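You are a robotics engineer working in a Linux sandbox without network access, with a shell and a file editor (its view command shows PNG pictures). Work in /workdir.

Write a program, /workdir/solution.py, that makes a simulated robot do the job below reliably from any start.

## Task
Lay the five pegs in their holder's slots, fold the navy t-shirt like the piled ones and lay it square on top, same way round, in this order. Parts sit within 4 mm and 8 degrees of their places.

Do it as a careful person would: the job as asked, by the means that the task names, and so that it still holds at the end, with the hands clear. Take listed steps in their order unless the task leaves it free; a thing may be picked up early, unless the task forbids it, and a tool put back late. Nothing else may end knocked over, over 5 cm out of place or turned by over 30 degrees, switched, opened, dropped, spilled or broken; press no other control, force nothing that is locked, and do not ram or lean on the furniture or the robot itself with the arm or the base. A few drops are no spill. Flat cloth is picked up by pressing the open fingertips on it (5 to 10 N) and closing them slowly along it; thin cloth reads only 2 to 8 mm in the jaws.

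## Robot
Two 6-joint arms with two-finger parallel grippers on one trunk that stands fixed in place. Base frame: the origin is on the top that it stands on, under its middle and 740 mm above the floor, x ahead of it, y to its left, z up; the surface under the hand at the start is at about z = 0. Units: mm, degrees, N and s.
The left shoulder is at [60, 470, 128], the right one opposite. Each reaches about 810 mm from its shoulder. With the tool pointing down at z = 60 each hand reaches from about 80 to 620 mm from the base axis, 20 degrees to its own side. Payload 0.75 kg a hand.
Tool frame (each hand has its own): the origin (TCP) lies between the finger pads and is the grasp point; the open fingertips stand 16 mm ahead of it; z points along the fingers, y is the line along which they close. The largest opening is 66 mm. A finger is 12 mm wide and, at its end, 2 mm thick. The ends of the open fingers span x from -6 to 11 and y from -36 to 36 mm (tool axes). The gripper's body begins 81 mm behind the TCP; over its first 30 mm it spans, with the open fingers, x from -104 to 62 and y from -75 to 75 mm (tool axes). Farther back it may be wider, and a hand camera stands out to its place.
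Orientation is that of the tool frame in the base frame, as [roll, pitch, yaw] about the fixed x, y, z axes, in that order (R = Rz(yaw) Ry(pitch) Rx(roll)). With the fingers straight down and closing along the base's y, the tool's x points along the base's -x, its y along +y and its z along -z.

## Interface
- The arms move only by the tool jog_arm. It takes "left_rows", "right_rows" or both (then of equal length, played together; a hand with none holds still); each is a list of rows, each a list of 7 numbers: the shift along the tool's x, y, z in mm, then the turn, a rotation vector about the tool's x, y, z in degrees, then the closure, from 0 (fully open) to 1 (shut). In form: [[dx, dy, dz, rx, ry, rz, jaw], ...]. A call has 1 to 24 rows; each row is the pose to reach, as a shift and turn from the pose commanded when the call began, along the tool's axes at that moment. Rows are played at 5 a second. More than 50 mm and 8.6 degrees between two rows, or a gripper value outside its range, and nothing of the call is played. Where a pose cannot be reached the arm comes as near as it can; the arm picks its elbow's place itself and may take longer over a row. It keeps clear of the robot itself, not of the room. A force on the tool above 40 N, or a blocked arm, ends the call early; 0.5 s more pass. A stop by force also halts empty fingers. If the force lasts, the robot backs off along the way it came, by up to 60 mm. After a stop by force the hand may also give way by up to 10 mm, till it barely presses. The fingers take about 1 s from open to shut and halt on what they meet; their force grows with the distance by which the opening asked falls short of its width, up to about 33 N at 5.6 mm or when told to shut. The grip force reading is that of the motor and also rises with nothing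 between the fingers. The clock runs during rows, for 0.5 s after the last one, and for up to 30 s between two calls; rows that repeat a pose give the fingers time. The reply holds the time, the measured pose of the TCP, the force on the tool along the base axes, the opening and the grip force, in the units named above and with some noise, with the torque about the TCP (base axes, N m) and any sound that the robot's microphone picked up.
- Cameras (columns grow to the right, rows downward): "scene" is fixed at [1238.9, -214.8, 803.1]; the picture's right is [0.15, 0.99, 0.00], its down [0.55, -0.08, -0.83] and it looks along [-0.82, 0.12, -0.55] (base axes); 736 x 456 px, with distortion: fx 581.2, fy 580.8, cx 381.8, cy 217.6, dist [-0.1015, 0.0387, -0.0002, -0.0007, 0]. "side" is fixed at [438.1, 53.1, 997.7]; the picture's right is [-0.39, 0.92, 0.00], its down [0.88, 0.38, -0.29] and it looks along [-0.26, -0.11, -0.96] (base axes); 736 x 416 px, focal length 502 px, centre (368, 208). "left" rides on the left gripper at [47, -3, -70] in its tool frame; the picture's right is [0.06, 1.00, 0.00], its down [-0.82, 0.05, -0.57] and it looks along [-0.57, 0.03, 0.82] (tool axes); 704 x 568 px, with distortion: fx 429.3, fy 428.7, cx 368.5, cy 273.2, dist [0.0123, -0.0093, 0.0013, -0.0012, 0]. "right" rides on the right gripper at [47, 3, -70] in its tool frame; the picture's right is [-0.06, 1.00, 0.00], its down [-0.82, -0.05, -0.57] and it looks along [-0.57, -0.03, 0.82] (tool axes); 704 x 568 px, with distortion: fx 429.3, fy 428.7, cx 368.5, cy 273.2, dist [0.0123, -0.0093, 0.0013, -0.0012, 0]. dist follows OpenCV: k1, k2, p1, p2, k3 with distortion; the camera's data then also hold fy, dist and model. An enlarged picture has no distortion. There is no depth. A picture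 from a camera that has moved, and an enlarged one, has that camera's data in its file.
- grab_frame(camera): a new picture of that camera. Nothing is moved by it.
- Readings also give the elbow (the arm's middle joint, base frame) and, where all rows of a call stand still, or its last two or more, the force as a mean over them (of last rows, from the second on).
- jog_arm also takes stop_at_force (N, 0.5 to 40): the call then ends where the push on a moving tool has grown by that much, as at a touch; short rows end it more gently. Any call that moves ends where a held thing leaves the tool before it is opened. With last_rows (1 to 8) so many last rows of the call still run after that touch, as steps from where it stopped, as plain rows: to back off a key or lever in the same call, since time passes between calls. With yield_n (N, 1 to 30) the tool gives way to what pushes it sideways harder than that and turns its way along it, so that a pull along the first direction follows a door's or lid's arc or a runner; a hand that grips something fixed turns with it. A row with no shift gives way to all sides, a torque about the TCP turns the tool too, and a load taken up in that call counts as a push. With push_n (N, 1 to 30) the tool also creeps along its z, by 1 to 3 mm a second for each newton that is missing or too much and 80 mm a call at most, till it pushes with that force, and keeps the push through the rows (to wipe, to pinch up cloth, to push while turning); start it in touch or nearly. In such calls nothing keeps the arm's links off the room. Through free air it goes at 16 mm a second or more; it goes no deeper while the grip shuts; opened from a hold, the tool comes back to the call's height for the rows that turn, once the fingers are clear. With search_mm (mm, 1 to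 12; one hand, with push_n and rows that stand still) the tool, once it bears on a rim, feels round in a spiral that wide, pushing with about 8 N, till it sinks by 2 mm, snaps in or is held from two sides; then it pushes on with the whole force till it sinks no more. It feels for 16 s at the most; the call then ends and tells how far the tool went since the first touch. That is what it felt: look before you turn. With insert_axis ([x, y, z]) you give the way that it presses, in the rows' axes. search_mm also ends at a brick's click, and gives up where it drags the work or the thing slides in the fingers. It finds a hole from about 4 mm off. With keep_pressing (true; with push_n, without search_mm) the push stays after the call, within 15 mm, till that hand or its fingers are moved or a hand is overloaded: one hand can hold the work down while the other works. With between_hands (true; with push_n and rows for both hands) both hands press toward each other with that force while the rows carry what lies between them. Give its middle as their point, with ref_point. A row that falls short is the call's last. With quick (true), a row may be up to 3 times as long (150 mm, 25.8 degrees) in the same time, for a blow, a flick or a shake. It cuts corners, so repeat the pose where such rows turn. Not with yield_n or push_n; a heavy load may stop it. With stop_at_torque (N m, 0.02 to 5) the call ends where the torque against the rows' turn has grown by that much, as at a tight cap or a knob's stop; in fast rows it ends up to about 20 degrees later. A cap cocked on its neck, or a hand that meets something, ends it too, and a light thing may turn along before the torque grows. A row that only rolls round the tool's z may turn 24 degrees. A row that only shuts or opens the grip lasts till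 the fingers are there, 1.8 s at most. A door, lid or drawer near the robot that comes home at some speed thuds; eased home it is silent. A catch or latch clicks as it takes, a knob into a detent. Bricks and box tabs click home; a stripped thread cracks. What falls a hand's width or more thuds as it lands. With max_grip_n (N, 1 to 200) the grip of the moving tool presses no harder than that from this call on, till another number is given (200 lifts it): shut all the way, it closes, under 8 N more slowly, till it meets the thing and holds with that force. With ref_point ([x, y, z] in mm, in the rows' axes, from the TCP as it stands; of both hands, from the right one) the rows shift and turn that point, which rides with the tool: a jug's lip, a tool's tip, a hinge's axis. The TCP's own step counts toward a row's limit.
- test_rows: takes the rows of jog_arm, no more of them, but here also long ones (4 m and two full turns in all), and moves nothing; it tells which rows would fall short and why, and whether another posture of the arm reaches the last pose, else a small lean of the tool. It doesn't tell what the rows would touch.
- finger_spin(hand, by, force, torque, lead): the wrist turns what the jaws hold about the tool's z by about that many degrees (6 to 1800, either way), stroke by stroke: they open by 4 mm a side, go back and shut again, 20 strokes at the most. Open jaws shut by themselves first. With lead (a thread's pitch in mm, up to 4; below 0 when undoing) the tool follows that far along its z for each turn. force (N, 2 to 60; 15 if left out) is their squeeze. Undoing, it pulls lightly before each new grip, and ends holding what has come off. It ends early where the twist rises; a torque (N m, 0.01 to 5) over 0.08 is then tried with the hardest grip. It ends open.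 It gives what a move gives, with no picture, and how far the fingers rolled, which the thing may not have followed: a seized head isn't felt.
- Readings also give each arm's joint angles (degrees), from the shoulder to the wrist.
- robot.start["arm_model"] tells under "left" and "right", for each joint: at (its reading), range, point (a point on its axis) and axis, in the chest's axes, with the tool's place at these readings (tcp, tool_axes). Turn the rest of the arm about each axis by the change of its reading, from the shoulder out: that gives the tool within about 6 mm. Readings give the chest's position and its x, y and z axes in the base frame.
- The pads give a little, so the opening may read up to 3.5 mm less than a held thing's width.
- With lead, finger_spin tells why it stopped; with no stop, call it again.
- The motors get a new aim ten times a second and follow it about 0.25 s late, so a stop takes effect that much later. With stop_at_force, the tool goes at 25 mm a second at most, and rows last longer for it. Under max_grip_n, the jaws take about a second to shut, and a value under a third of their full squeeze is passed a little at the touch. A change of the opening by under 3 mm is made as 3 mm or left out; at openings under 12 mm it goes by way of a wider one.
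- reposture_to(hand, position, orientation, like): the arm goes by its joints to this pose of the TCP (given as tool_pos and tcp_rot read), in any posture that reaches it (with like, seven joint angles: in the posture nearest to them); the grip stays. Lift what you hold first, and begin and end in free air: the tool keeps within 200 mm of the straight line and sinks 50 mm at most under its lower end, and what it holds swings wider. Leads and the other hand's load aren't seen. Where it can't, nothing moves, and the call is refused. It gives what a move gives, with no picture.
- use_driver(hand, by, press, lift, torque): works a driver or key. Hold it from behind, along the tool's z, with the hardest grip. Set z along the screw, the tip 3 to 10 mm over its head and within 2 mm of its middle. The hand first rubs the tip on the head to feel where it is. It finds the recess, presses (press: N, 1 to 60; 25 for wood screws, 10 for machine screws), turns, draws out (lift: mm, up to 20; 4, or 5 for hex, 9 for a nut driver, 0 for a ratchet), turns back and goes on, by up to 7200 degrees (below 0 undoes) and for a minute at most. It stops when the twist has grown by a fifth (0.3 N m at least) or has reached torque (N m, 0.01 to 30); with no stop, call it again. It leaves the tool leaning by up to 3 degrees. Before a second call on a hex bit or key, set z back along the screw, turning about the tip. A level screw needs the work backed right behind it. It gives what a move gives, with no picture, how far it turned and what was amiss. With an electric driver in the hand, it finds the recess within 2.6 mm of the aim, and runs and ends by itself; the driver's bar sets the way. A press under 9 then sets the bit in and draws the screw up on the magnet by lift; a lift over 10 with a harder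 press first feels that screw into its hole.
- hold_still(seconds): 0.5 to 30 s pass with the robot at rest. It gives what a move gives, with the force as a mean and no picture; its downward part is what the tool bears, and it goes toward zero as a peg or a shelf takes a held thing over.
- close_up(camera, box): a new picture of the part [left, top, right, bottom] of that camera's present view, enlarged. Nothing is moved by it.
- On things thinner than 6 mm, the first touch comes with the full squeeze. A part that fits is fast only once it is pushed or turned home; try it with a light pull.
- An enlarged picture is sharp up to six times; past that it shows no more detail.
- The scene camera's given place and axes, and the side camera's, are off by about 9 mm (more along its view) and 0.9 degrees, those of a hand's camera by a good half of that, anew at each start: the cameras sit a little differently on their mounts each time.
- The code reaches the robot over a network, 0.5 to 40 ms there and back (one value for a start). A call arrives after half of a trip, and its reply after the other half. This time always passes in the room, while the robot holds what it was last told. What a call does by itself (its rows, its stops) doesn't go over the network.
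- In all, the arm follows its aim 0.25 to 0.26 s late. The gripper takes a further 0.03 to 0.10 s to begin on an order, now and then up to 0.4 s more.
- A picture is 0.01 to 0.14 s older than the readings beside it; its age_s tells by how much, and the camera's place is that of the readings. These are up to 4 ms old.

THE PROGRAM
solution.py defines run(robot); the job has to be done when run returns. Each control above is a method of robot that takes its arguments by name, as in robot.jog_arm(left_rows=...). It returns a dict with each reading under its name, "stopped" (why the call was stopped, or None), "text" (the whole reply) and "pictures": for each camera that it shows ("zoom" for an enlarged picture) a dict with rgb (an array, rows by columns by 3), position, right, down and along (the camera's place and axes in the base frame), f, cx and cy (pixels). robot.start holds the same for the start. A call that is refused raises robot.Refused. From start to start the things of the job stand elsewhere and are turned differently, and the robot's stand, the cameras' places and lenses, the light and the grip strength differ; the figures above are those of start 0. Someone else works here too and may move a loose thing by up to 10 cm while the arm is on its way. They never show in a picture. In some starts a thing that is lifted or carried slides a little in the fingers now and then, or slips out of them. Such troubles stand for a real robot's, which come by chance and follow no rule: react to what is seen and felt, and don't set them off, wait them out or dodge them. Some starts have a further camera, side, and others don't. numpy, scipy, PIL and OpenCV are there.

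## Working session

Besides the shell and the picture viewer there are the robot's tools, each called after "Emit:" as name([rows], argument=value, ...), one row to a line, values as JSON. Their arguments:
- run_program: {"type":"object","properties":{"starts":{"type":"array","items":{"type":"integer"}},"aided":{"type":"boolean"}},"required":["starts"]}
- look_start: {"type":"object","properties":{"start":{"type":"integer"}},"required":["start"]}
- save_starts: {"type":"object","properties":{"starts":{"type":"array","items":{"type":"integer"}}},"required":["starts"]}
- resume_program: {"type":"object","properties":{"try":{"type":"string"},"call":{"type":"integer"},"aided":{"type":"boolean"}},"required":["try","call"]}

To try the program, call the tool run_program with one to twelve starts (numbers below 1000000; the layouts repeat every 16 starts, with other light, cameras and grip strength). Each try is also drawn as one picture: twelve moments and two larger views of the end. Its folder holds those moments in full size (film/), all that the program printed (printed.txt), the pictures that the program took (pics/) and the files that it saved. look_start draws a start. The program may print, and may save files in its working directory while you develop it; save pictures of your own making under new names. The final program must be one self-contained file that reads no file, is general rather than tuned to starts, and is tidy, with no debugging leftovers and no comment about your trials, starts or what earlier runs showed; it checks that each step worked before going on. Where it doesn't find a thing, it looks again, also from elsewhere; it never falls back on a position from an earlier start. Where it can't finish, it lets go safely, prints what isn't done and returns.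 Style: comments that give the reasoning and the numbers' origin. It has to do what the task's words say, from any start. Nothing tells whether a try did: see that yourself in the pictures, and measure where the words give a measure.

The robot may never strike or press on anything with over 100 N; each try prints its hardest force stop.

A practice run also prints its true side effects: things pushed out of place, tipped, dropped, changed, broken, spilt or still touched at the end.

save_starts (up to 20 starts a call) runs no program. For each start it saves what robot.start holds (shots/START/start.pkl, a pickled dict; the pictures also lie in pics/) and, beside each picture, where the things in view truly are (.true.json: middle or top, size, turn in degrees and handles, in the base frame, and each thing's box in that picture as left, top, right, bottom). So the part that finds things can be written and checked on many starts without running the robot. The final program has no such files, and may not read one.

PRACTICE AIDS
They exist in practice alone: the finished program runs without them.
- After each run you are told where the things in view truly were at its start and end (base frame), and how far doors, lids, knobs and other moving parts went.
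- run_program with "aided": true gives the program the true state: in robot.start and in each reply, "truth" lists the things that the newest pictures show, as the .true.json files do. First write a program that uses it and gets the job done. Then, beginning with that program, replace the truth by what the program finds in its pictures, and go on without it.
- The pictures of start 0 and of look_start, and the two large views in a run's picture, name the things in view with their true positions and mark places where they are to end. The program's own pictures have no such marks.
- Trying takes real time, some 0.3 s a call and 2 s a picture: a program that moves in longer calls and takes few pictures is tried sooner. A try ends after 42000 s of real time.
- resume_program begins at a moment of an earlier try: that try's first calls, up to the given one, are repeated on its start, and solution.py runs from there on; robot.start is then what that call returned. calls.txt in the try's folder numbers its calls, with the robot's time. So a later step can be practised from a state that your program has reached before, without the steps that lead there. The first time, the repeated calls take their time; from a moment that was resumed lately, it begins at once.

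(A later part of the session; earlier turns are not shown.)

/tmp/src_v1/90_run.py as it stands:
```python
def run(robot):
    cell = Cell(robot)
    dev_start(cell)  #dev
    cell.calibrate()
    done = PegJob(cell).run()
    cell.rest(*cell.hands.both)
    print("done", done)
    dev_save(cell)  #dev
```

View /workdir/v/m.png

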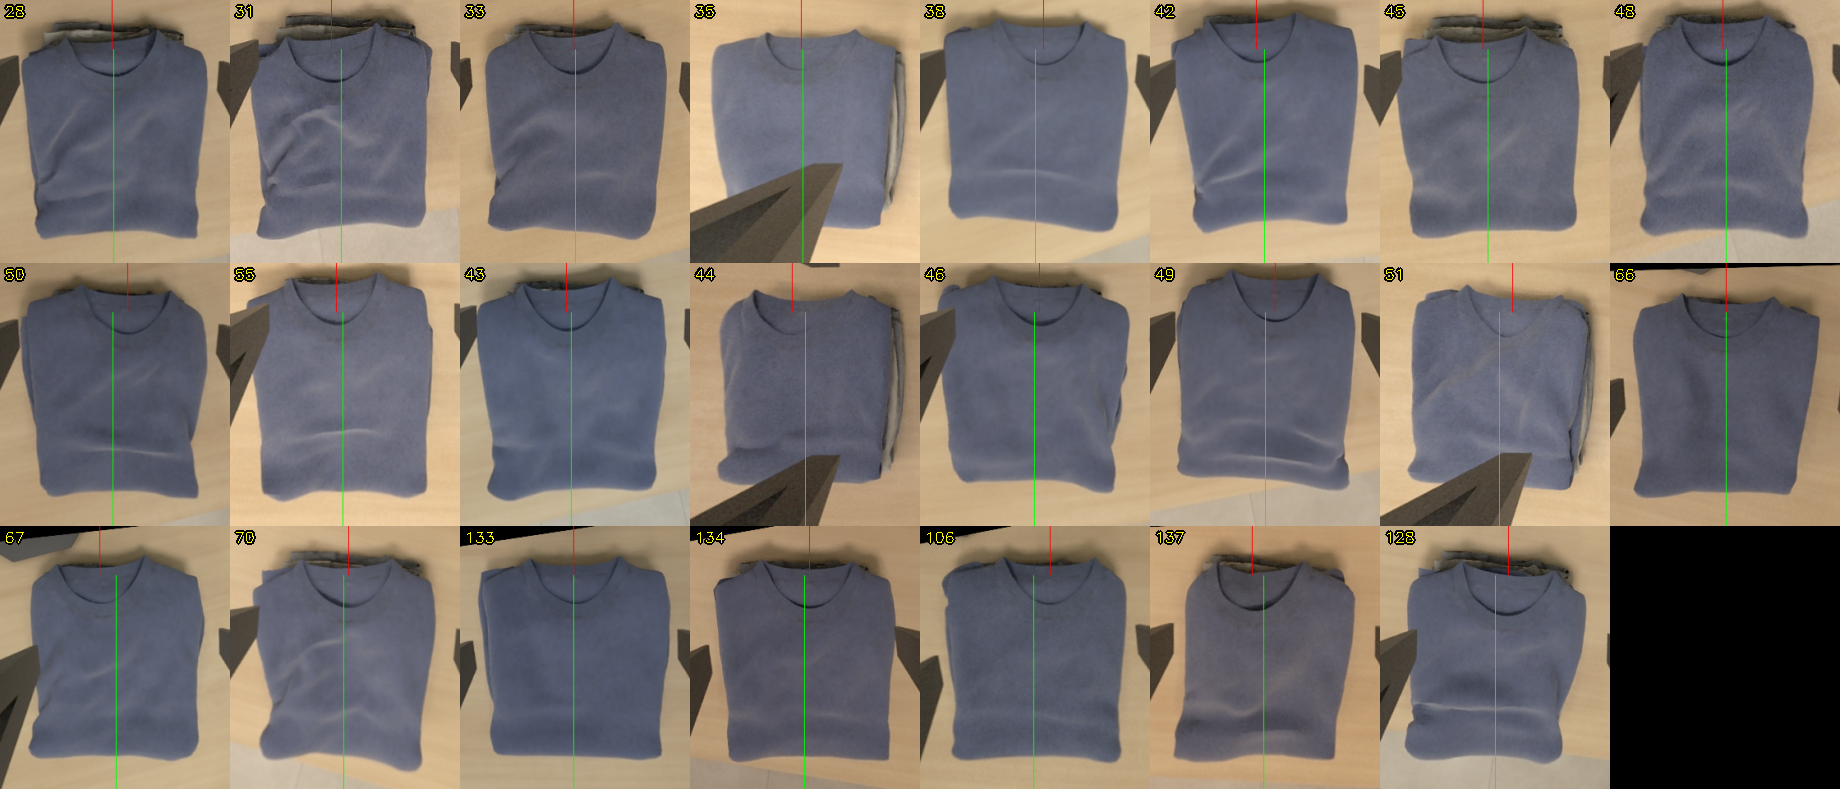

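View /workdir/runs/076_start134/film.png

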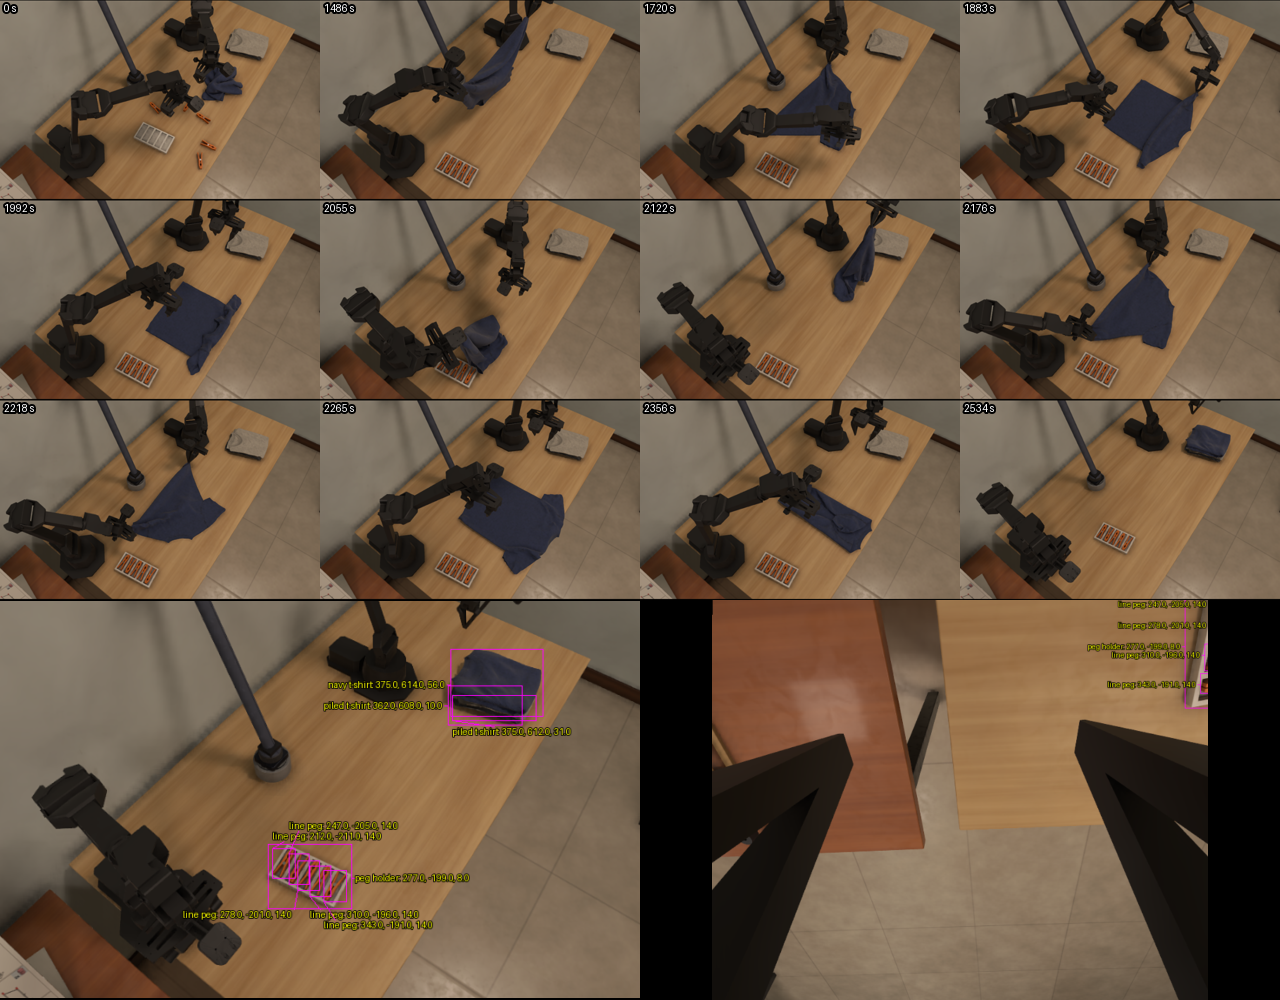

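```bash
cd /workdir; md5sum solution.py exp/final_074.py; diff -r src src_bak_074; grep -n "neckline" src/*.py
```

```text
76b200db52089fcc13b7b5891831f72d  solution.py
76b200db52089fcc13b7b5891831f72d  exp/final_074.py
diff -r src/60_cloth_sight.py src_bak_074/60_cloth_sight.py
55,56c55,56
< def neckline(view, collar, reach=10):
<     """Search for a shirt's front neckline within reach of where its collar should be.
---
> def neckline(view, collar):
>     """By what share the darker half of a shirt's front neckline is darker than its sides.
59,60d58
<     Returns by what share the darker half of the line is darker than its sides, and how far
<     to the side the whole line fits best.
63,67c61,63
<     across, shifts = np.linspace(-0.85, 0.85, 34), range(-reach, reach + 1, 2)
<     places = np.array(list(itertools.product(shifts, shifts)))
<     darkest, fits = 0.0, np.full(len(places), -np.inf)
<     for depth in range(48, 67, 3):
<         arc = np.column_stack([-depth * (1 - across ** 2) ** 0.75, 54 * across])
---
>     across, darkest = np.linspace(-0.85, 0.85, 34), 0.0
>     for depth, x, y in itertools.product(range(48, 67, 3), range(-10, 11, 2), range(-10, 11, 2)):
>         arc = np.column_stack([x - depth * (1 - across ** 2) ** 0.75, y + 54 * across])
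70,72c66,67
<         inside, line, outside = (
<             view.sample(shade, carry(collar, at_height(places[:, None] + arc + off * normals, 0)))
<             for off in (-4, 0, 4))
---
>         lines = at_height(arc + np.multiply.outer((-4, 0, 4), normals), 0)
>         inside, line, outside = view.sample(shade, carry(collar, lines))
74,76c69,70
<         darkest = max(darkest, np.median(valley.reshape(len(places), 2, -1), axis=2).max())
<         fits = np.maximum(fits, valley.mean(1))
<     return darkest, places[fits.argmax(), 1]
---
>         darkest = max(darkest, np.median(valley.reshape(2, -1), axis=1).max())
>     return darkest
src/60_cloth_sight.py:55:def neckline(view, collar, reach=10):
src/60_cloth_sight.py:56:    """Search for a shirt's front neckline within reach of where its collar should be.
src/80_shirt.py:418:        """The edge of the front neckline shows as a dark line from beyond the collar."""
src/80_shirt.py:424:            darkness.append(neckline(view, collar))
```

```bash
cd /workdir; cat src/80_shirt.py
```

```text
# --------------------------------------------------------------------- shirt

def cloth_grip(arm, place, yaw, opening, lean=24, z=0.0):
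    """The step for a pinch. Leaning fingers raise a thicker ridge than upright ones."""
    for angle in sorted(range(-20, 52, 2), key=lambda angle: abs(angle - lean)):
        if all(arm.reaches(tool_pose(at_height(place, z + above), yaw, angle * toward(yaw)))
               for above in (-8, 40)):
            return step(at_height(place, z), yaw, angle * toward(yaw), opening)
    raise Setback(f"the {arm.name} hand cannot reach the shirt")


def arch(start, end, height, z_end, legs=6):
    """Steps along a half ellipse between two places, which turns a flap of cloth over."""
    turns = np.linspace(0, np.pi, legs + 1)[1:]
    return [step(at_height(start[:2] + (end[:2] - start[:2]) * (1 - np.cos(turn)) / 2,
                           max(height * np.sin(turn), z_end))) for turn in turns]


class ClothHands:
    """Pinching, carrying and letting go of cloth."""

    def __init__(self, cell):
        self.cell, self.hands, self.eyes = cell, cell.hands, cell.eyes

    def look_from(self, steps, z=4.0, wide=True):
        """A chart from these hands' cameras; if wide, the scene camera fills in what they miss."""
        self.hands.move({arm: [self.cell.rise_step(arm, 90), pose_step, step(rows=2)]
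                         for arm, pose_step in steps.items()}, stride=46)
        names = [arm.name for arm in steps] + ["scene"] * wide
        return Chart([self.eyes.look(name) for name in names], z)

    def survey_step(self, arm, lean=0):
        return step((335, arm.side * 225, 360), -90 * arm.side, (0, -arm.side * lean), FULL_OPENING)

    def survey(self, z=4.0, lean=0):
        """The middle of the table, each side edge of the shirt from the hand that faces it.

        Upright the hands see out to the sleeves; leaning they see all of the midline.
        """
        return self.look_from({arm: self.survey_step(arm, lean) for arm in self.hands.both}, z)

    def come_down(self, grips, high=60):
        """Bring the fingertips from above to where they nearly touch the cloth."""
        self.hands.move({arm: [self.cell.rise_step(arm, high), raised(grip, high), raised(grip, 16)]
                         for arm, grip in grips.items()}, stride=46)
        self.hands.move({arm: [raised(grip, 7)] for arm, grip in grips.items()})

    def wipe(self, grips, ends):
        """Press the fingertips on the cloth and slide it, till they are at these places."""
        self.come_down(grips)
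        rows = max(norm(ends[arm] - arm.tip[:2]) for arm in grips) / 12
        slides = {arm: step(at_height(ends[arm], arm.aim["tip"][2]), rows=rows) for arm in grips}
        self.hands.press({arm: [step(rows=3), slide] for arm, slide in slides.items()}, 5)
        self.hands.move({arm: [step(arm.tip + (0, 0, 70))] for arm in grips})

    def pinch(self, grips, least=1.5):
        """Press the open fingertips on the cloth and close them; True once all hold some.

        One layer reads 2 mm in the jaws, and less than that slips out.
        """
        for high in (60, 30, 30):
            self.come_down(grips, high)
            # The push needs a row more for each millimetre that a hand has stopped too high.
            # Closing by 10 mm a row is slow enough to gather the cloth.
            wait = np.clip(2 + max(arm.miss()[2] for arm in grips), 2, 12)
            rows = np.ceil((max(grip["opening"] for grip in grips.values()) - 16) / 10.5)
            self.hands.press({arm: [step(rows=wait), step(opening=16, rows=rows)]
                              for arm in grips}, 7)
            self.hands.move({arm: [step(opening=0, rows=2)] for arm in grips})
            log("  pinch", [(arm.name, arm.width, arm.tip, arm.tip[:2] - grip["tip"][:2], round(norm(grip["lean"]))) for arm, grip in grips.items()])  #dev
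            grips = {arm: dict(grip, opening=min(grip["opening"] + 6, 60))
                     for arm, grip in grips.items() if arm.width < least}
            if not grips:
                return True
            self.hands.move({arm: [raised(step(arm.aim["tip"], opening=grip["opening"], rows=3), 6)]
                             for arm, grip in grips.items()})
        return False

    def take_corner(self, arm, place, way, yaw, z=0.0):
        """Pinch the corner that lies farthest along a heading, from about this yaw.

        place is where to look for it first. Returns how far from it the hand holds the cloth.
        """
        # To the scene camera, cloth that hangs in the air can look like a corner on the table.
        for wide in (True, False) * 3:
            chart = self.look_from({arm: self.over_corner(arm, place, yaw)}, z + 4, wide)
            if not chart.shows_shirt():
                continue
            expected, place = place, utmost(chart.cloth(), way)
            log("  corner", arm.name, expected, place, truth_shirt())  #dev
            if norm(place - expected) < 60:  # or else it is looked at again from nearer
                self.pinch({arm: cloth_grip(arm, *chart.grip_near(place, yaw, 46), 46, z=z)})
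                if self.holds(arm):
                    return norm(arm.tip[:2] - place)
        raise Setback("a corner of the shirt cannot be picked up")

    def over_corner(self, arm, place, yaw):
        target = place + 25 * toward(yaw)
        for distance in (170, 230, 300):
            pose_step = vantage(arm, target, distance, wrap(yaw - arm.bearing(target)))
            if pose_step:
                return pose_step
        return step(at_height(place, 170), yaw, (0, 0), FULL_OPENING)

    def holds(self, arm):
        return arm.aim["opening"] < 1 and arm.width > 0.6

    def carry(self, paths, stride=40.0, **options):
        """Move with the cloth, and make sure that it comes along."""
        if not (self.hands.move(paths, stride, **options) and all(map(self.holds, paths))):
            raise Setback("the shirt slipped out of the fingers")

    def lay(self, paths, stride=40.0):
        """The same for a path that ends on the table, where a slip does no harm."""
        if not self.hands.move(paths, stride) and any(
                norm(arm.tip - path[-1]["tip"]) > 60 for arm, path in paths.items()):
            raise Setback("the shirt slipped out of the fingers")

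    def release(self, *arms, sweep=(0, 0, 0)):
        """Open the fingers, brush the pinched ridge over by sweep, and rise."""
        self.hands.move({arm: [step(opening=30 if any(sweep) else 44, rows=3),
                               step(arm.aim["tip"] + sweep, rows=3 if any(sweep) else 1),
                               step(arm.aim["tip"] + sweep + (0, 0, 70))] for arm in arms})

    def abreast(self, pose, span, lean, *legs):
        """Paths for both hands, facing each other across a pose's x axis.

        lean is along that axis and toward each other. A leg is x, z and, for a pause, rows.
        """
        return {arm: [step(carry(pose, (x, arm.side * span / 2, z)), yaw_of(pose) - 90 * arm.side,
                           pose[:2, :2] @ (lean[0], -arm.side * lean[1]), rows=max(rows, default=1))
                      for x, z, *rows in legs] for arm in self.hands.both}


class ShirtJob:
    """Spreads the shirt face down midway between the arms, folds it and stacks it.

    Cloth keeps its shape only between two hands, and the pile lies where only the left
    one reaches. So the pile is slid nearer for the stacking, and slid back afterwards.
    """

    HALF_WIDTH, LENGTH = 98.0, 232.0  # a piled shirt has 107 and 244; folds relax outward
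    CLEAR = 297.0  # a sleeve reaches 260 mm from the middle
    REACH = 700.0  # from its shoulder, for a hand that leans by up to 50 degrees to pinch
    HANG = (250, 420)  # x and z of the hands; the hem hangs 370 mm below the sleeves
    HEM = 82.0  # of the spread shirt, which just fits between the pole and the table's edge

    def __init__(self, cell, holder_pose):
        self.cell, self.hands, self.cloth = cell, cell.hands, ClothHands(cell)
        self.left, self.right = cell.left, cell.right
        self.chart = self.cloth.survey()
        table = self.chart.table()
        self.front = Chart.PLACES[table][:, 0].max()
        log("table", self.front, Chart.PLACES[table][:, 1].min())  #dev
        self.pile = Pile(cell, table)
        self.holder = Holder(cell, table, holder_pose)
        self.frame = None  # of the spread shirt, as for SHIRT_OUTLINE
        self.lead = (self.right, -90)  # which hand starts the spreading, at which end of the shirt

    def run(self):
        """True once a look shows the folded shirt square on the pile."""
        for _ in range(24):
            try:
                self.make_room()
                dev_stage(self, "room")  #dev
                self.spread()
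                dev_stage(self, "spread")  #dev
                self.fold_sides()
                dev_stage(self, "sides")  #dev
                self.fold_in_half()
                dev_stage(self, "half")  #dev
                self.fetch_pile()
                dev_stage(self, "fetch")  #dev
                self.stack()
                dev_stage(self, "stack")  #dev
                self.check_stack()
                return True
            except Setback as setback:
                print("Shirt:", setback)
                self.put_down()
                if not self.find_again():
                    break
                if dev_stage(self, "bad"): return False  #dev
        return False

    def find_again(self):
        """Chart the shirt anew; if it does not show, with the hands leaning in and then out."""
        for lean in (0, 20, -20):
            self.chart = self.cloth.survey(lean=lean)
            if self.chart.shows_shirt():
                return True
        return False

    def put_down(self):
        """Trail what is still held onto the middle of the table, each side toward its own arm."""
        holding = [arm for arm in (self.right, self.left) if self.cloth.holds(arm)][:1]
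        for arm in self.hands.both:
            if arm not in holding:
                self.cloth.release(arm)
                self.cell.rest(arm)
        for arm in holding:
            self.hands.go(arm, self.cell.rise_step(arm, 200),
                          step((330, -120 * arm.side, 560), -60 * arm.side, (0, 0)),
                          step((330, 170 * arm.side, 70)), stride=46)
            self.cloth.release(arm)

    def make_room(self):
        self.cell.rest(self.left)
        self.holder.slide(lambda corners: corners.imag.max(-1) + self.CLEAR, self.chart.shirt)
        if self.pile.pose is None:
            self.pile.locate()

    # ---- spreading

    def spread(self):
        """Lay the shirt flat and face down.

        The lowest point of a hanging shirt is a corner. So the hands take it by turns,
        until the shirt has its full length between them.
        """
        (arm, way), self.lead = self.lead, (self.right, -90)
        if norm(utmost(self.chart.cloth(), way) - arm.shoulder[:2]) > self.REACH:
            self.hand_over(self.hands.other(arm), way)
            way = 90 * arm.side
        bites = {arm: self.take_utmost(arm, way)}
        for _ in range(6):
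            self.trail(arm)
            arm = self.hands.other(arm)
            bites[arm] = self.cloth.take_corner(arm, np.array([330.0, -10 * arm.side]),
                                                90 * arm.side, -90 * arm.side)
            log("  chord", norm(self.left.tip - self.right.tip))  #dev
            if norm(self.left.tip - self.right.tip) > 402:  # some 430 for a whole diagonal
                break
        self.lay_out(self.find_sleeves(bites))
        if self.lies_face_up():
            self.hand_over(self.left, 90)  # with the sleeves in the other hands it lands face down
            raise Setback("the shirt lies face up")

    def take_utmost(self, arm, way):
        """Pinch what sticks out farthest along a heading, with the camera clear of the heap."""
        corner = utmost(self.chart.cloth(), way)
        self.cell.rest(self.hands.other(arm))
        yaw = arm.bearing(corner)
        if norm(corner - arm.shoulder[:2]) < 600:
            yaw += np.clip(wrap(way + 180 - yaw), -70, 70)
        on_pile = np.all(np.abs(within(self.pile.pose, corner)) < Pile.HALF + 50)
        return self.cloth.take_corner(arm, corner, way, yaw, Pile.TOP * on_pile)

    def hand_over(self, arm, way):
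        """Bring what lies farthest along a heading to the other hand's side."""
        self.take_utmost(arm, way)
        side = arm.side
        self.cloth.carry({arm: [
            self.cell.rise_step(arm, 120), step((330, 200 * side, 350), -60 * side, (0, 0)),
            step((330, 250 * side, 560)), step((330, -150 * side, 50))]}, stride=46)
        self.cloth.release(arm)
        self.chart = self.cloth.survey()

    def trail(self, arm):
        """Hang the shirt from one hand and trail it down, its lowest corner toward the other."""
        other, side = self.hands.other(arm), arm.side
        if self.cloth.holds(other):
            self.cloth.release(other)
            self.cell.rest(other)
        # It hangs some 530 mm long from a corner, and less from a fold. Where it bulges toward
        # the camera it seems longer than it is, and then lands out of the other hand's reach.
        for allowance in (1, 0.75):
            self.cloth.carry({arm: [
                self.cell.rise_step(arm, 120), step((330, -60 * side, 350), -60 * side, (0, 0)),
                step((330, -120 * side, 600)), step(rows=2)]}, stride=46)
            facing = heading(self.cell.eyes.scene_place - arm.tip)
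            length = allowance * (600 - self.hanging(arm.tip, facing).min())
            log("  length", length, truth_shirt())  #dev
            scale = 1 if length > 470 else max(length / 530, 0.55)
            # The end follows the hand half a second late, and has to be under way when it
            # touches, or it crumples.
            self.cloth.carry({arm: [
                step((330, 0, 550 * scale), rows=4),
                step((330, 335 * side * scale, 330 * scale), lean=(0, -50 * side), rows=11 * scale)
            ]}, stride=46)
            chart = Chart([self.cell.eyes.look("scene")])
            if (chart.shows_shirt()
                    and norm(utmost(chart.cloth(), -90 * side) - other.shoulder[:2]) < self.REACH):
                break
        self.pile.cover = None

        def in_the_way(corners):
            return self.CLEAR - corners.imag.min(-1)
        if arm is self.right and in_the_way(self.pile.corners_at(self.pile.pose)) > 12:
            self.pile.slide(in_the_way, chart.shirt)

    def hanging(self, place, facing):
        """The height of each cell that the shirt covers in an upright plane through a place."""
        plane = flat(place, facing) @ frame(turn=(0, -90, 0))
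        return Chart([self.cell.eyes.look("scene")], 0, plane).cloth()[:, 0]

    def find_sleeves(self, bites, done=()):
< truncated lines 298-306 >
...og("  span", span, bites.values())  #dev
            free = None if self.hangs_by_sleeves(span) else self.hand_for_loose_sleeve(span)
            if free:
                corner, done = (np.array([460.0, 120 * free.side]), 35, -115), {*done, free}
            else:
                free = next((arm for arm in self.hands.both if arm not in done), None)
                if not free:
                    return span
                self.lay(span, (190, 385), (240, 340), (470, 150), (480, 50))
                corner = (np.array([210.0, 165 * free.side]), 135, -90)
            self.cloth.release(free)
            place, way, yaw = corner
            bites[free] = self.cloth.take_corner(free, place, way * free.side, yaw * free.side)
        raise Setback("the shirt's sleeves are not to be found")

    def lay(self, span, *legs):
        """Carry the shirt between the hands, midway between the arms."""
        self.cloth.carry(self.cloth.abreast(np.eye(4), span, (0, 30), *legs), stride=43)

    def hang(self, span):
        x, z = self.HANG
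        self.cloth.carry({arm: [step(arm.tip + (0, 0, 40))] for arm in self.hands.both})
        self.lay(span, (x + 40, z), (x, z), (x, z, 2))

    def hangs_by_sleeves(self, span):
        """Stretch the shirt between the hands. True if its shape shows them at both sleeves.

        Then it is 340 mm wide down to the hem, and seems less while it swings. From a diagonal
        it tapers toward the free sleeve, and rolled up it ends some 100 mm higher.
        """
        self.hang(span)
        for _ in range(2):
            self.lay(span, (*self.HANG, 2))
            heights = self.hanging((self.HANG[0], 0), 0)
            width = end_width(heights)
            log("HANG", round(width), heights.min(), truth_shirt())  #dev
            if not 230 <= width <= 280:
                break
        return width > 280 and heights.min() < 130

    def hand_for_loose_sleeve(self, span):
        """Lay the shirt toward the robot. If no sleeve is loose after all, hang it up again.

        A sleeve lands at x = 460 on its own hand's side, a hem corner just across the middle.
        A shirt that is wound round the line between the hands lands shorter. No regrip along
        that line unwinds it, but hanging by its loose end does.
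        """
        self.lay(span + 25, (480, 400), (480, 380, 4), (170, 50))  # the diagonal is longer
        places = Chart([self.cell.eyes.look("scene")]).cloth()
        x, y = utmost(places, 0)
        log("  loose end", x, y, truth_shirt())  #dev
        if x < 420:
            self.cloth.release(*self.hands.both)
            self.lead = (self.left if (y > 0) == (abs(y) > 100) else self.right, 0)
            raise Setback("the shirt hangs rolled up")
        # Sleeve and shoulder are 250 mm wide at most. Anything wider is the whole hem, which
        # a camera far to the side saw edge-on while it hung.
        if end_width(-places[:, 0]) > 285:
            self.hang(span)
            return None
        return self.left if y > 0 else self.right

    def lay_out(self, span):
        """Lay the shirt away from the robot, hem first, and draw it smooth from both ends.

        The collar hangs 130 mm below the hands. They go no farther once it touches, or it
        would be overrun; that leaves a pleat across the chest.
        """
        self.lay(span, (72, 420), (72, 420, 3), (72, 372), (112, 330), (380, 135), (365, 25))
        self.cloth.release(*self.hands.both)
        self.chart = self.cloth.survey()
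        log("LAID", truth_shirt())  #dev
        for _ in range(3):
            self.draw_by_shoulders()
            self.draw_by_hem()
            self.frame = flat((self.HEM + 485, 0), 0)
            misfit = self.misfit(SHIRT_OUTLINE, lean=0)
            if misfit < 10:
                return
            if misfit > 40:  # more than a pleat
                break
        raise Setback("the shirt does not lie flat")

    def draw_by_shoulders(self):
        """Just beyond the table's edge, a collar that is tucked under falls out.

        The cuffs have to stay 40 mm short of that edge, lest the whole shirt slide off.
        """
        self.frame, cuffs = np.eye(4), max(utmost(self.chart.cloth(), way)[0] for way in (90, -90))
        # Both fingers stand on the cloth, between the shoulder's edge and the pleat.
        places = {arm: self.border(np.array([300.0, 85 * arm.side]), 0) + (-29, 6 * arm.side)
                  for arm in self.hands.both}
        held = self.take(places, (-90, 90), 40, lean=30)
        end = self.front + min(-8, *(x - cuffs - 40 for x, _ in held.values()))
        log("  cuffs", cuffs, held.values(), end)  #dev
        self.cloth.lay({arm: [step((x + 25, y, 50)), step((end, y + 3 * arm.side, 65)),
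                              step(rows=2), step((end, y + 3 * arm.side, 16))]
                        for arm, (x, y) in held.items()}, stride=28)
        self.cloth.release(*self.hands.both)

    def draw_by_hem(self):
        """Slide the shirt back onto the table, square and midway between the arms."""
        places = self.cloth.survey().cloth()
        log("DRAWN", truth_shirt())  #dev
        corners = {arm: utmost(places, 140 * arm.side) + (21, -23 * arm.side)
                   for arm in self.hands.both}
        span = norm(corners[self.left] - corners[self.right]) + 16  # leaning fingers drift inward
        self.cloth.wipe({arm: cloth_grip(arm, place, -90 * arm.side, 16, 20)
                         for arm, place in corners.items()},
                        {arm: np.array([self.HEM + 18, arm.side * span / 2]) for arm in corners})

    def lies_face_up(self):
        """The edge of the front neckline shows as a dark line from beyond the collar."""
        collar = self.frame @ frame((0, 0, 3))
        darkness = []
        for arm in self.hands.both:
            pose_step = vantage(arm, placed(collar, (-30, 0)), 200, -80 * arm.side)
            view = self.cell.view_from(arm, pose_step or self.cloth.survey_step(arm, 11))
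            darkness.append(neckline(view, collar))
            log("FACE", arm.name, view.pose[:3, 3], darkness[-1])  #dev
            self.hands.go(arm, self.cloth.survey_step(arm), stride=46)
        return np.mean(darkness) > 0.05

    def misfit(self, outline, lean=11):
        """Find the shirt's frame anew. Returns how near 90 % of its edge is to an outline."""
        self.chart = self.cloth.survey(6 if lean else 4, lean)
        edge = self.chart.edge(self.chart.shirt, self.chart.known)
        if len(edge) < 80:
            raise Setback("the shirt is not to be seen")
        self.frame, misses = fit_outline(edge, outline, [self.frame])
        log("CHECK", self.frame[:2, 3], round(yaw_of(self.frame), 1), np.percentile(misses, [50, 80, 90, 100]), truth_shirt())  #dev
        return np.percentile(misses, 90)

    # ---- folding; places are in the shirt's frame

    def border(self, place, way):
        """Where the cloth ends, going from a place along a heading."""
        places = within(self.frame @ flat(place, way), self.chart.cloth())
        along = places[np.abs(places[:, 1]) < 4, 0]
        return place + along.max(initial=0) * toward(way)

    def take(self, places, yaws, opening, lean=24, z=0.0, least=1.5):
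        """Pinch at each hand's place. Returns the places at which they have the cloth."""
        grips = {arm: cloth_grip(arm, placed(self.frame, place), yaw_of(self.frame) + yaw,
                                 opening, lean, z)
                 for (arm, place), yaw in zip(places.items(), yaws)}
        if not self.cloth.pinch(grips, least):
            raise Setback("the shirt's edge cannot be picked up")
        return {arm: within(self.frame, arm.tip) for arm in places}

    def turn_in(self, arm, edge, flat_edge, yaw, bite, height, z_end, sweep):
        """Turn a side edge over, so that the fold runs at a piled shirt's half width.

        It goes to the mirror image of flat_edge. One finger comes down 9 mm outside the edge
        and the other bite inside it; they slide some 6 mm forward as they press.
        """
        side = arm.side
        self.take({arm: edge - (0, side * (bite - 9) / 2) - 6 * toward(yaw)}, [yaw], bite + 9,
                  least=0.8)
        end = placed(self.frame, flat_edge * (1, -1) + (0, side * (2 * self.HALF_WIDTH + bite)))
        self.cloth.lay({arm: arch(arm.tip, end, height, z_end)}, stride=28)
        self.cloth.release(arm, sweep=-side * sweep * self.frame[:3, 1])
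        self.hands.go(arm, self.cloth.survey_step(arm), stride=46)

    def cuffs(self):
        places = within(self.frame, self.chart.cloth())
        return {arm: utmost(places, 80 * arm.side) - (7, 0) for arm in self.hands.both}

    def fold_sides(self):
        """The hem corners go first, since a sleeve that is turned in curls its hem corner."""
        flat_cuffs = self.cuffs()
        hem = self.border(np.array([-400.0, 0]), 180)[0]
        for arm in self.hands.both:
            edge = self.border(np.array([hem + 24, 0]), 90 * arm.side) - (10, 0)
            log("  hem corner", edge)  #dev
            # Going 16 mm toward the collar spares the side seam from dragging the sleeve.
            # The corner stops 12 mm short, since the sleeve's fold will draw it farther in.
            self.turn_in(arm, edge, edge + (16, -12 * arm.side), 180, 26, 70, 14, 36)
        self.chart = self.cloth.survey()
        cuffs = self.cuffs()
        log("  cuffs", flat_cuffs.values(), cuffs.values(), truth_shirt())  #dev
        for arm, z_end, sweep in ((self.right, 14, 36), (self.left, 22, 30)):
            self.turn_in(arm, cuffs[arm], flat_cuffs[arm], 0, 34, 105, z_end, sweep)
        if self.misfit(self.folded(473)) > 15:
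            raise Setback("the shirt's sides are not folded straight")

    def end_grips(self, x, from_end, from_side):
        """Places in both corners of the end that lies toward the robot from x."""
        inside, grips = self.border(np.array([x, 0.0]), 180) + (25, 0), {}
        for arm in self.hands.both:
            side = self.border(inside, 90 * arm.side)
            end = self.border(side - (0, 20 * arm.side), 180)  # the corner itself is rounded
            grips[arm] = np.array([end[0] + from_end, side[1] - from_side * arm.side])
        return grips

    def fold_in_half(self):
        """Lay the hem over onto the collar.

        The pinch curls the hem back. Kept taut both ways and let go in the air, the curl
        springs open, and reaches 45 mm beyond the fingers.
        """
        held = self.take(self.end_grips(-400, 10, 8), (-90, 90), 40, lean=28, least=2.2)
        log("  held", held.values())  #dev
        start, span = np.mean(list(held.values()), axis=0), norm(self.left.tip - self.right.tip)
        legs = [leg["tip"][::2] for leg in arch(start, np.array([-16.0, 0]), 215, 32, 8)]
        self.cloth.lay(self.cloth.abreast(self.frame, span + 20, (-20, 42), *legs), stride=35)
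        self.cloth.release(*self.hands.both, sweep=20 * self.frame[:3, 0])
        self.check_packet()

    def check_packet(self):
        if self.misfit(self.folded(self.LENGTH)) > 15:
            raise Setback("the shirt is not folded square")

    def folded(self, length):
        """The shirt's outline with its sides turned in; it tapers a little toward the hem."""
        width = self.HALF_WIDTH + 6
        return mirrored([(-10, 20), (0, 56), (-25, width), (-length, width - length / 30)])

    # ---- stacking

    def out_of_reach(self, corners):
        """By how much a pile with these corners misses a place where both hands can work."""
        near, far = corners[..., 2], corners[..., 3]
        misses = (abs(far - number(self.right.shoulder)) - 735,  # the right arm's reach, leaning
                  175 - near.real,  # room for the right hand beside the pole
                  3 * (np.abs(np.angle(far - near, deg=True) + 8) - 15))
        return sum(np.maximum(miss, 0) for miss in misses)

    def fetch_pile(self):
        self.cell.rest(self.right)
        if self.pile.slide(self.out_of_reach, self.chart.shirt) > 40:
            raise Setback("the pile cannot be brought within reach of both hands")
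        self.check_packet()

    def stack(self):
        """Lift the packet by its fold and lay it collar first on the pile, which turns it over."""
        grips = self.end_grips(-150, 12, 14)
        held = self.take(grips, (-90, 90), 46, lean=20, z=3, least=3)
        middle = np.mean(list(held.values()), axis=0)
        span = norm(self.left.tip - self.right.tip) + 16
        length = 12 - np.mean([x for x, _ in grips.values()])
        log("  held", held.values(), length, span)  #dev
        # Going toward the collar as it rises peels the packet off the table.
        lift = self.cloth.abreast(self.frame @ flat(middle, 0), span, (0, 20),
                                  (25, 90), (90, 200), (110, 280), (60, 320))
        # Legs from the collar's place, as shares of what hangs below the fingers. They follow
        # the curve of a chain that is as taut as the friction of its laid part allows.
        # Once let go, the fold rolls 8 mm outward.
        collar = self.pile.pose @ flat((-length / 2 - 8, middle[1]), 0, Pile.TOP)
        shares = np.array([(-0.07, 1.2), (-0.07, 1.03), (0.13, 0.92), (0.38, 0.76), (0.62, 0.55),
                           (0.84, 0.31), (0.95, 0.16)])
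        above, *legs = shares * (length - 18)
        hang = self.cloth.abreast(collar, span, (0, 20), above, (*above, 3))
        self.cloth.carry({arm: lift[arm] + hang[arm] for arm in held}, stride=35)
        dev_snap("scene")  #dev
        self.cloth.lay(self.cloth.abreast(collar, span, (-25, 30), *legs), stride=28)
        dev_zoom((*self.pile.pose[:2, 3], 50))  #dev
        self.cloth.release(*self.hands.both, sweep=20 * collar[:3, 0])

    def check_stack(self):
        """The task allows 25 mm in size and at the edges, and 15 mm for what sticks out."""
        self.cell.rest(self.right)
        edge = self.pile.learn_cover()
        # With the corners of its collar a piled shirt reaches 9 mm farther than its outline.
        misses = np.array([edge.min(0), edge.max(0)]) - np.outer((-1, 1), Pile.HALF) + (9, 0)
        sticks_out = max(bulge(edge, way) for way in (0, 90, -90))
        log("STACK", misses.ravel(), misses[1] - misses[0], sticks_out, truth_shirt(), truth_of(self.pile), truth_box())  #dev
        dev_zoom((*self.pile.pose[:2, 3], 50))  #dev
        if max(np.abs(misses).max(), np.abs(misses[1] - misses[0]).max()) > 25 or sticks_out > 15:
            raise Setback("the shirt does not lie square on the pile")

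    def tidy(self):
        """Slide back what was slid aside. Returns the names of what is not back."""
        missing = []
        for slider in (self.pile, self.holder):
            self.cell.rest(self.hands.other(slider.arm))
            if not slider.slide_home():
                missing.append(slider.NAME)
        return missing
```

```bash
cd /workdir; cat src/90_run.py; cat tools/build.py
```

```text
# ------------------------------------------------------------------- the job

def run(robot):
    cell = Cell(robot)
    dev_start(cell)  #dev
    peg_step, shirt_step = "laying the pegs in their slots", "folding and stacking the shirt"
    undone = [peg_step, shirt_step]
    try:
        cell.calibrate()
        pegs = PegJob(cell)
        if pegs.run():
            undone.remove(peg_step)
            dev_save(cell, holder=pegs.holder)  #dev
            shirt = ShirtJob(cell, pegs.holder)
            if shirt.run():
                undone.remove(shirt_step)
            undone += [f"sliding the {name} back" for name in shirt.tidy()]
            pegs.holder = shirt.holder.pose
            if not pegs.run():  # they have to have stayed in their slots
                undone.append(peg_step)
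    except (Setback, robot.Refused) as trouble:
        print("Stopped:", trouble)
        cell.let_go()
    cell.rest(*cell.hands.both)
    print("Not done: " + "; ".join(undone) if undone else "All done.")
#!/usr/bin/env python3
"""build.py [final | extra files...]: joins src/NN_*.py into solution.py"""
import sys, glob, re
parts=[open(f).read() for f in sorted(glob.glob('/workdir/src/[0-9]*.py'))]
if sys.argv[1:]==['final']:
    text=''.join(l for l in ''.join(parts).splitlines(True) if not l.rstrip().endswith('#dev'))
else:
    text=''.join(parts)+'\n\n'+open('/workdir/src/dev.py').read()+''.join(open(f).read() for f in sys.argv[1:])
compile(text,'solution.py','exec'); open('/workdir/solution.py','w').write(text); print(len(text.splitlines()),'lines')
```

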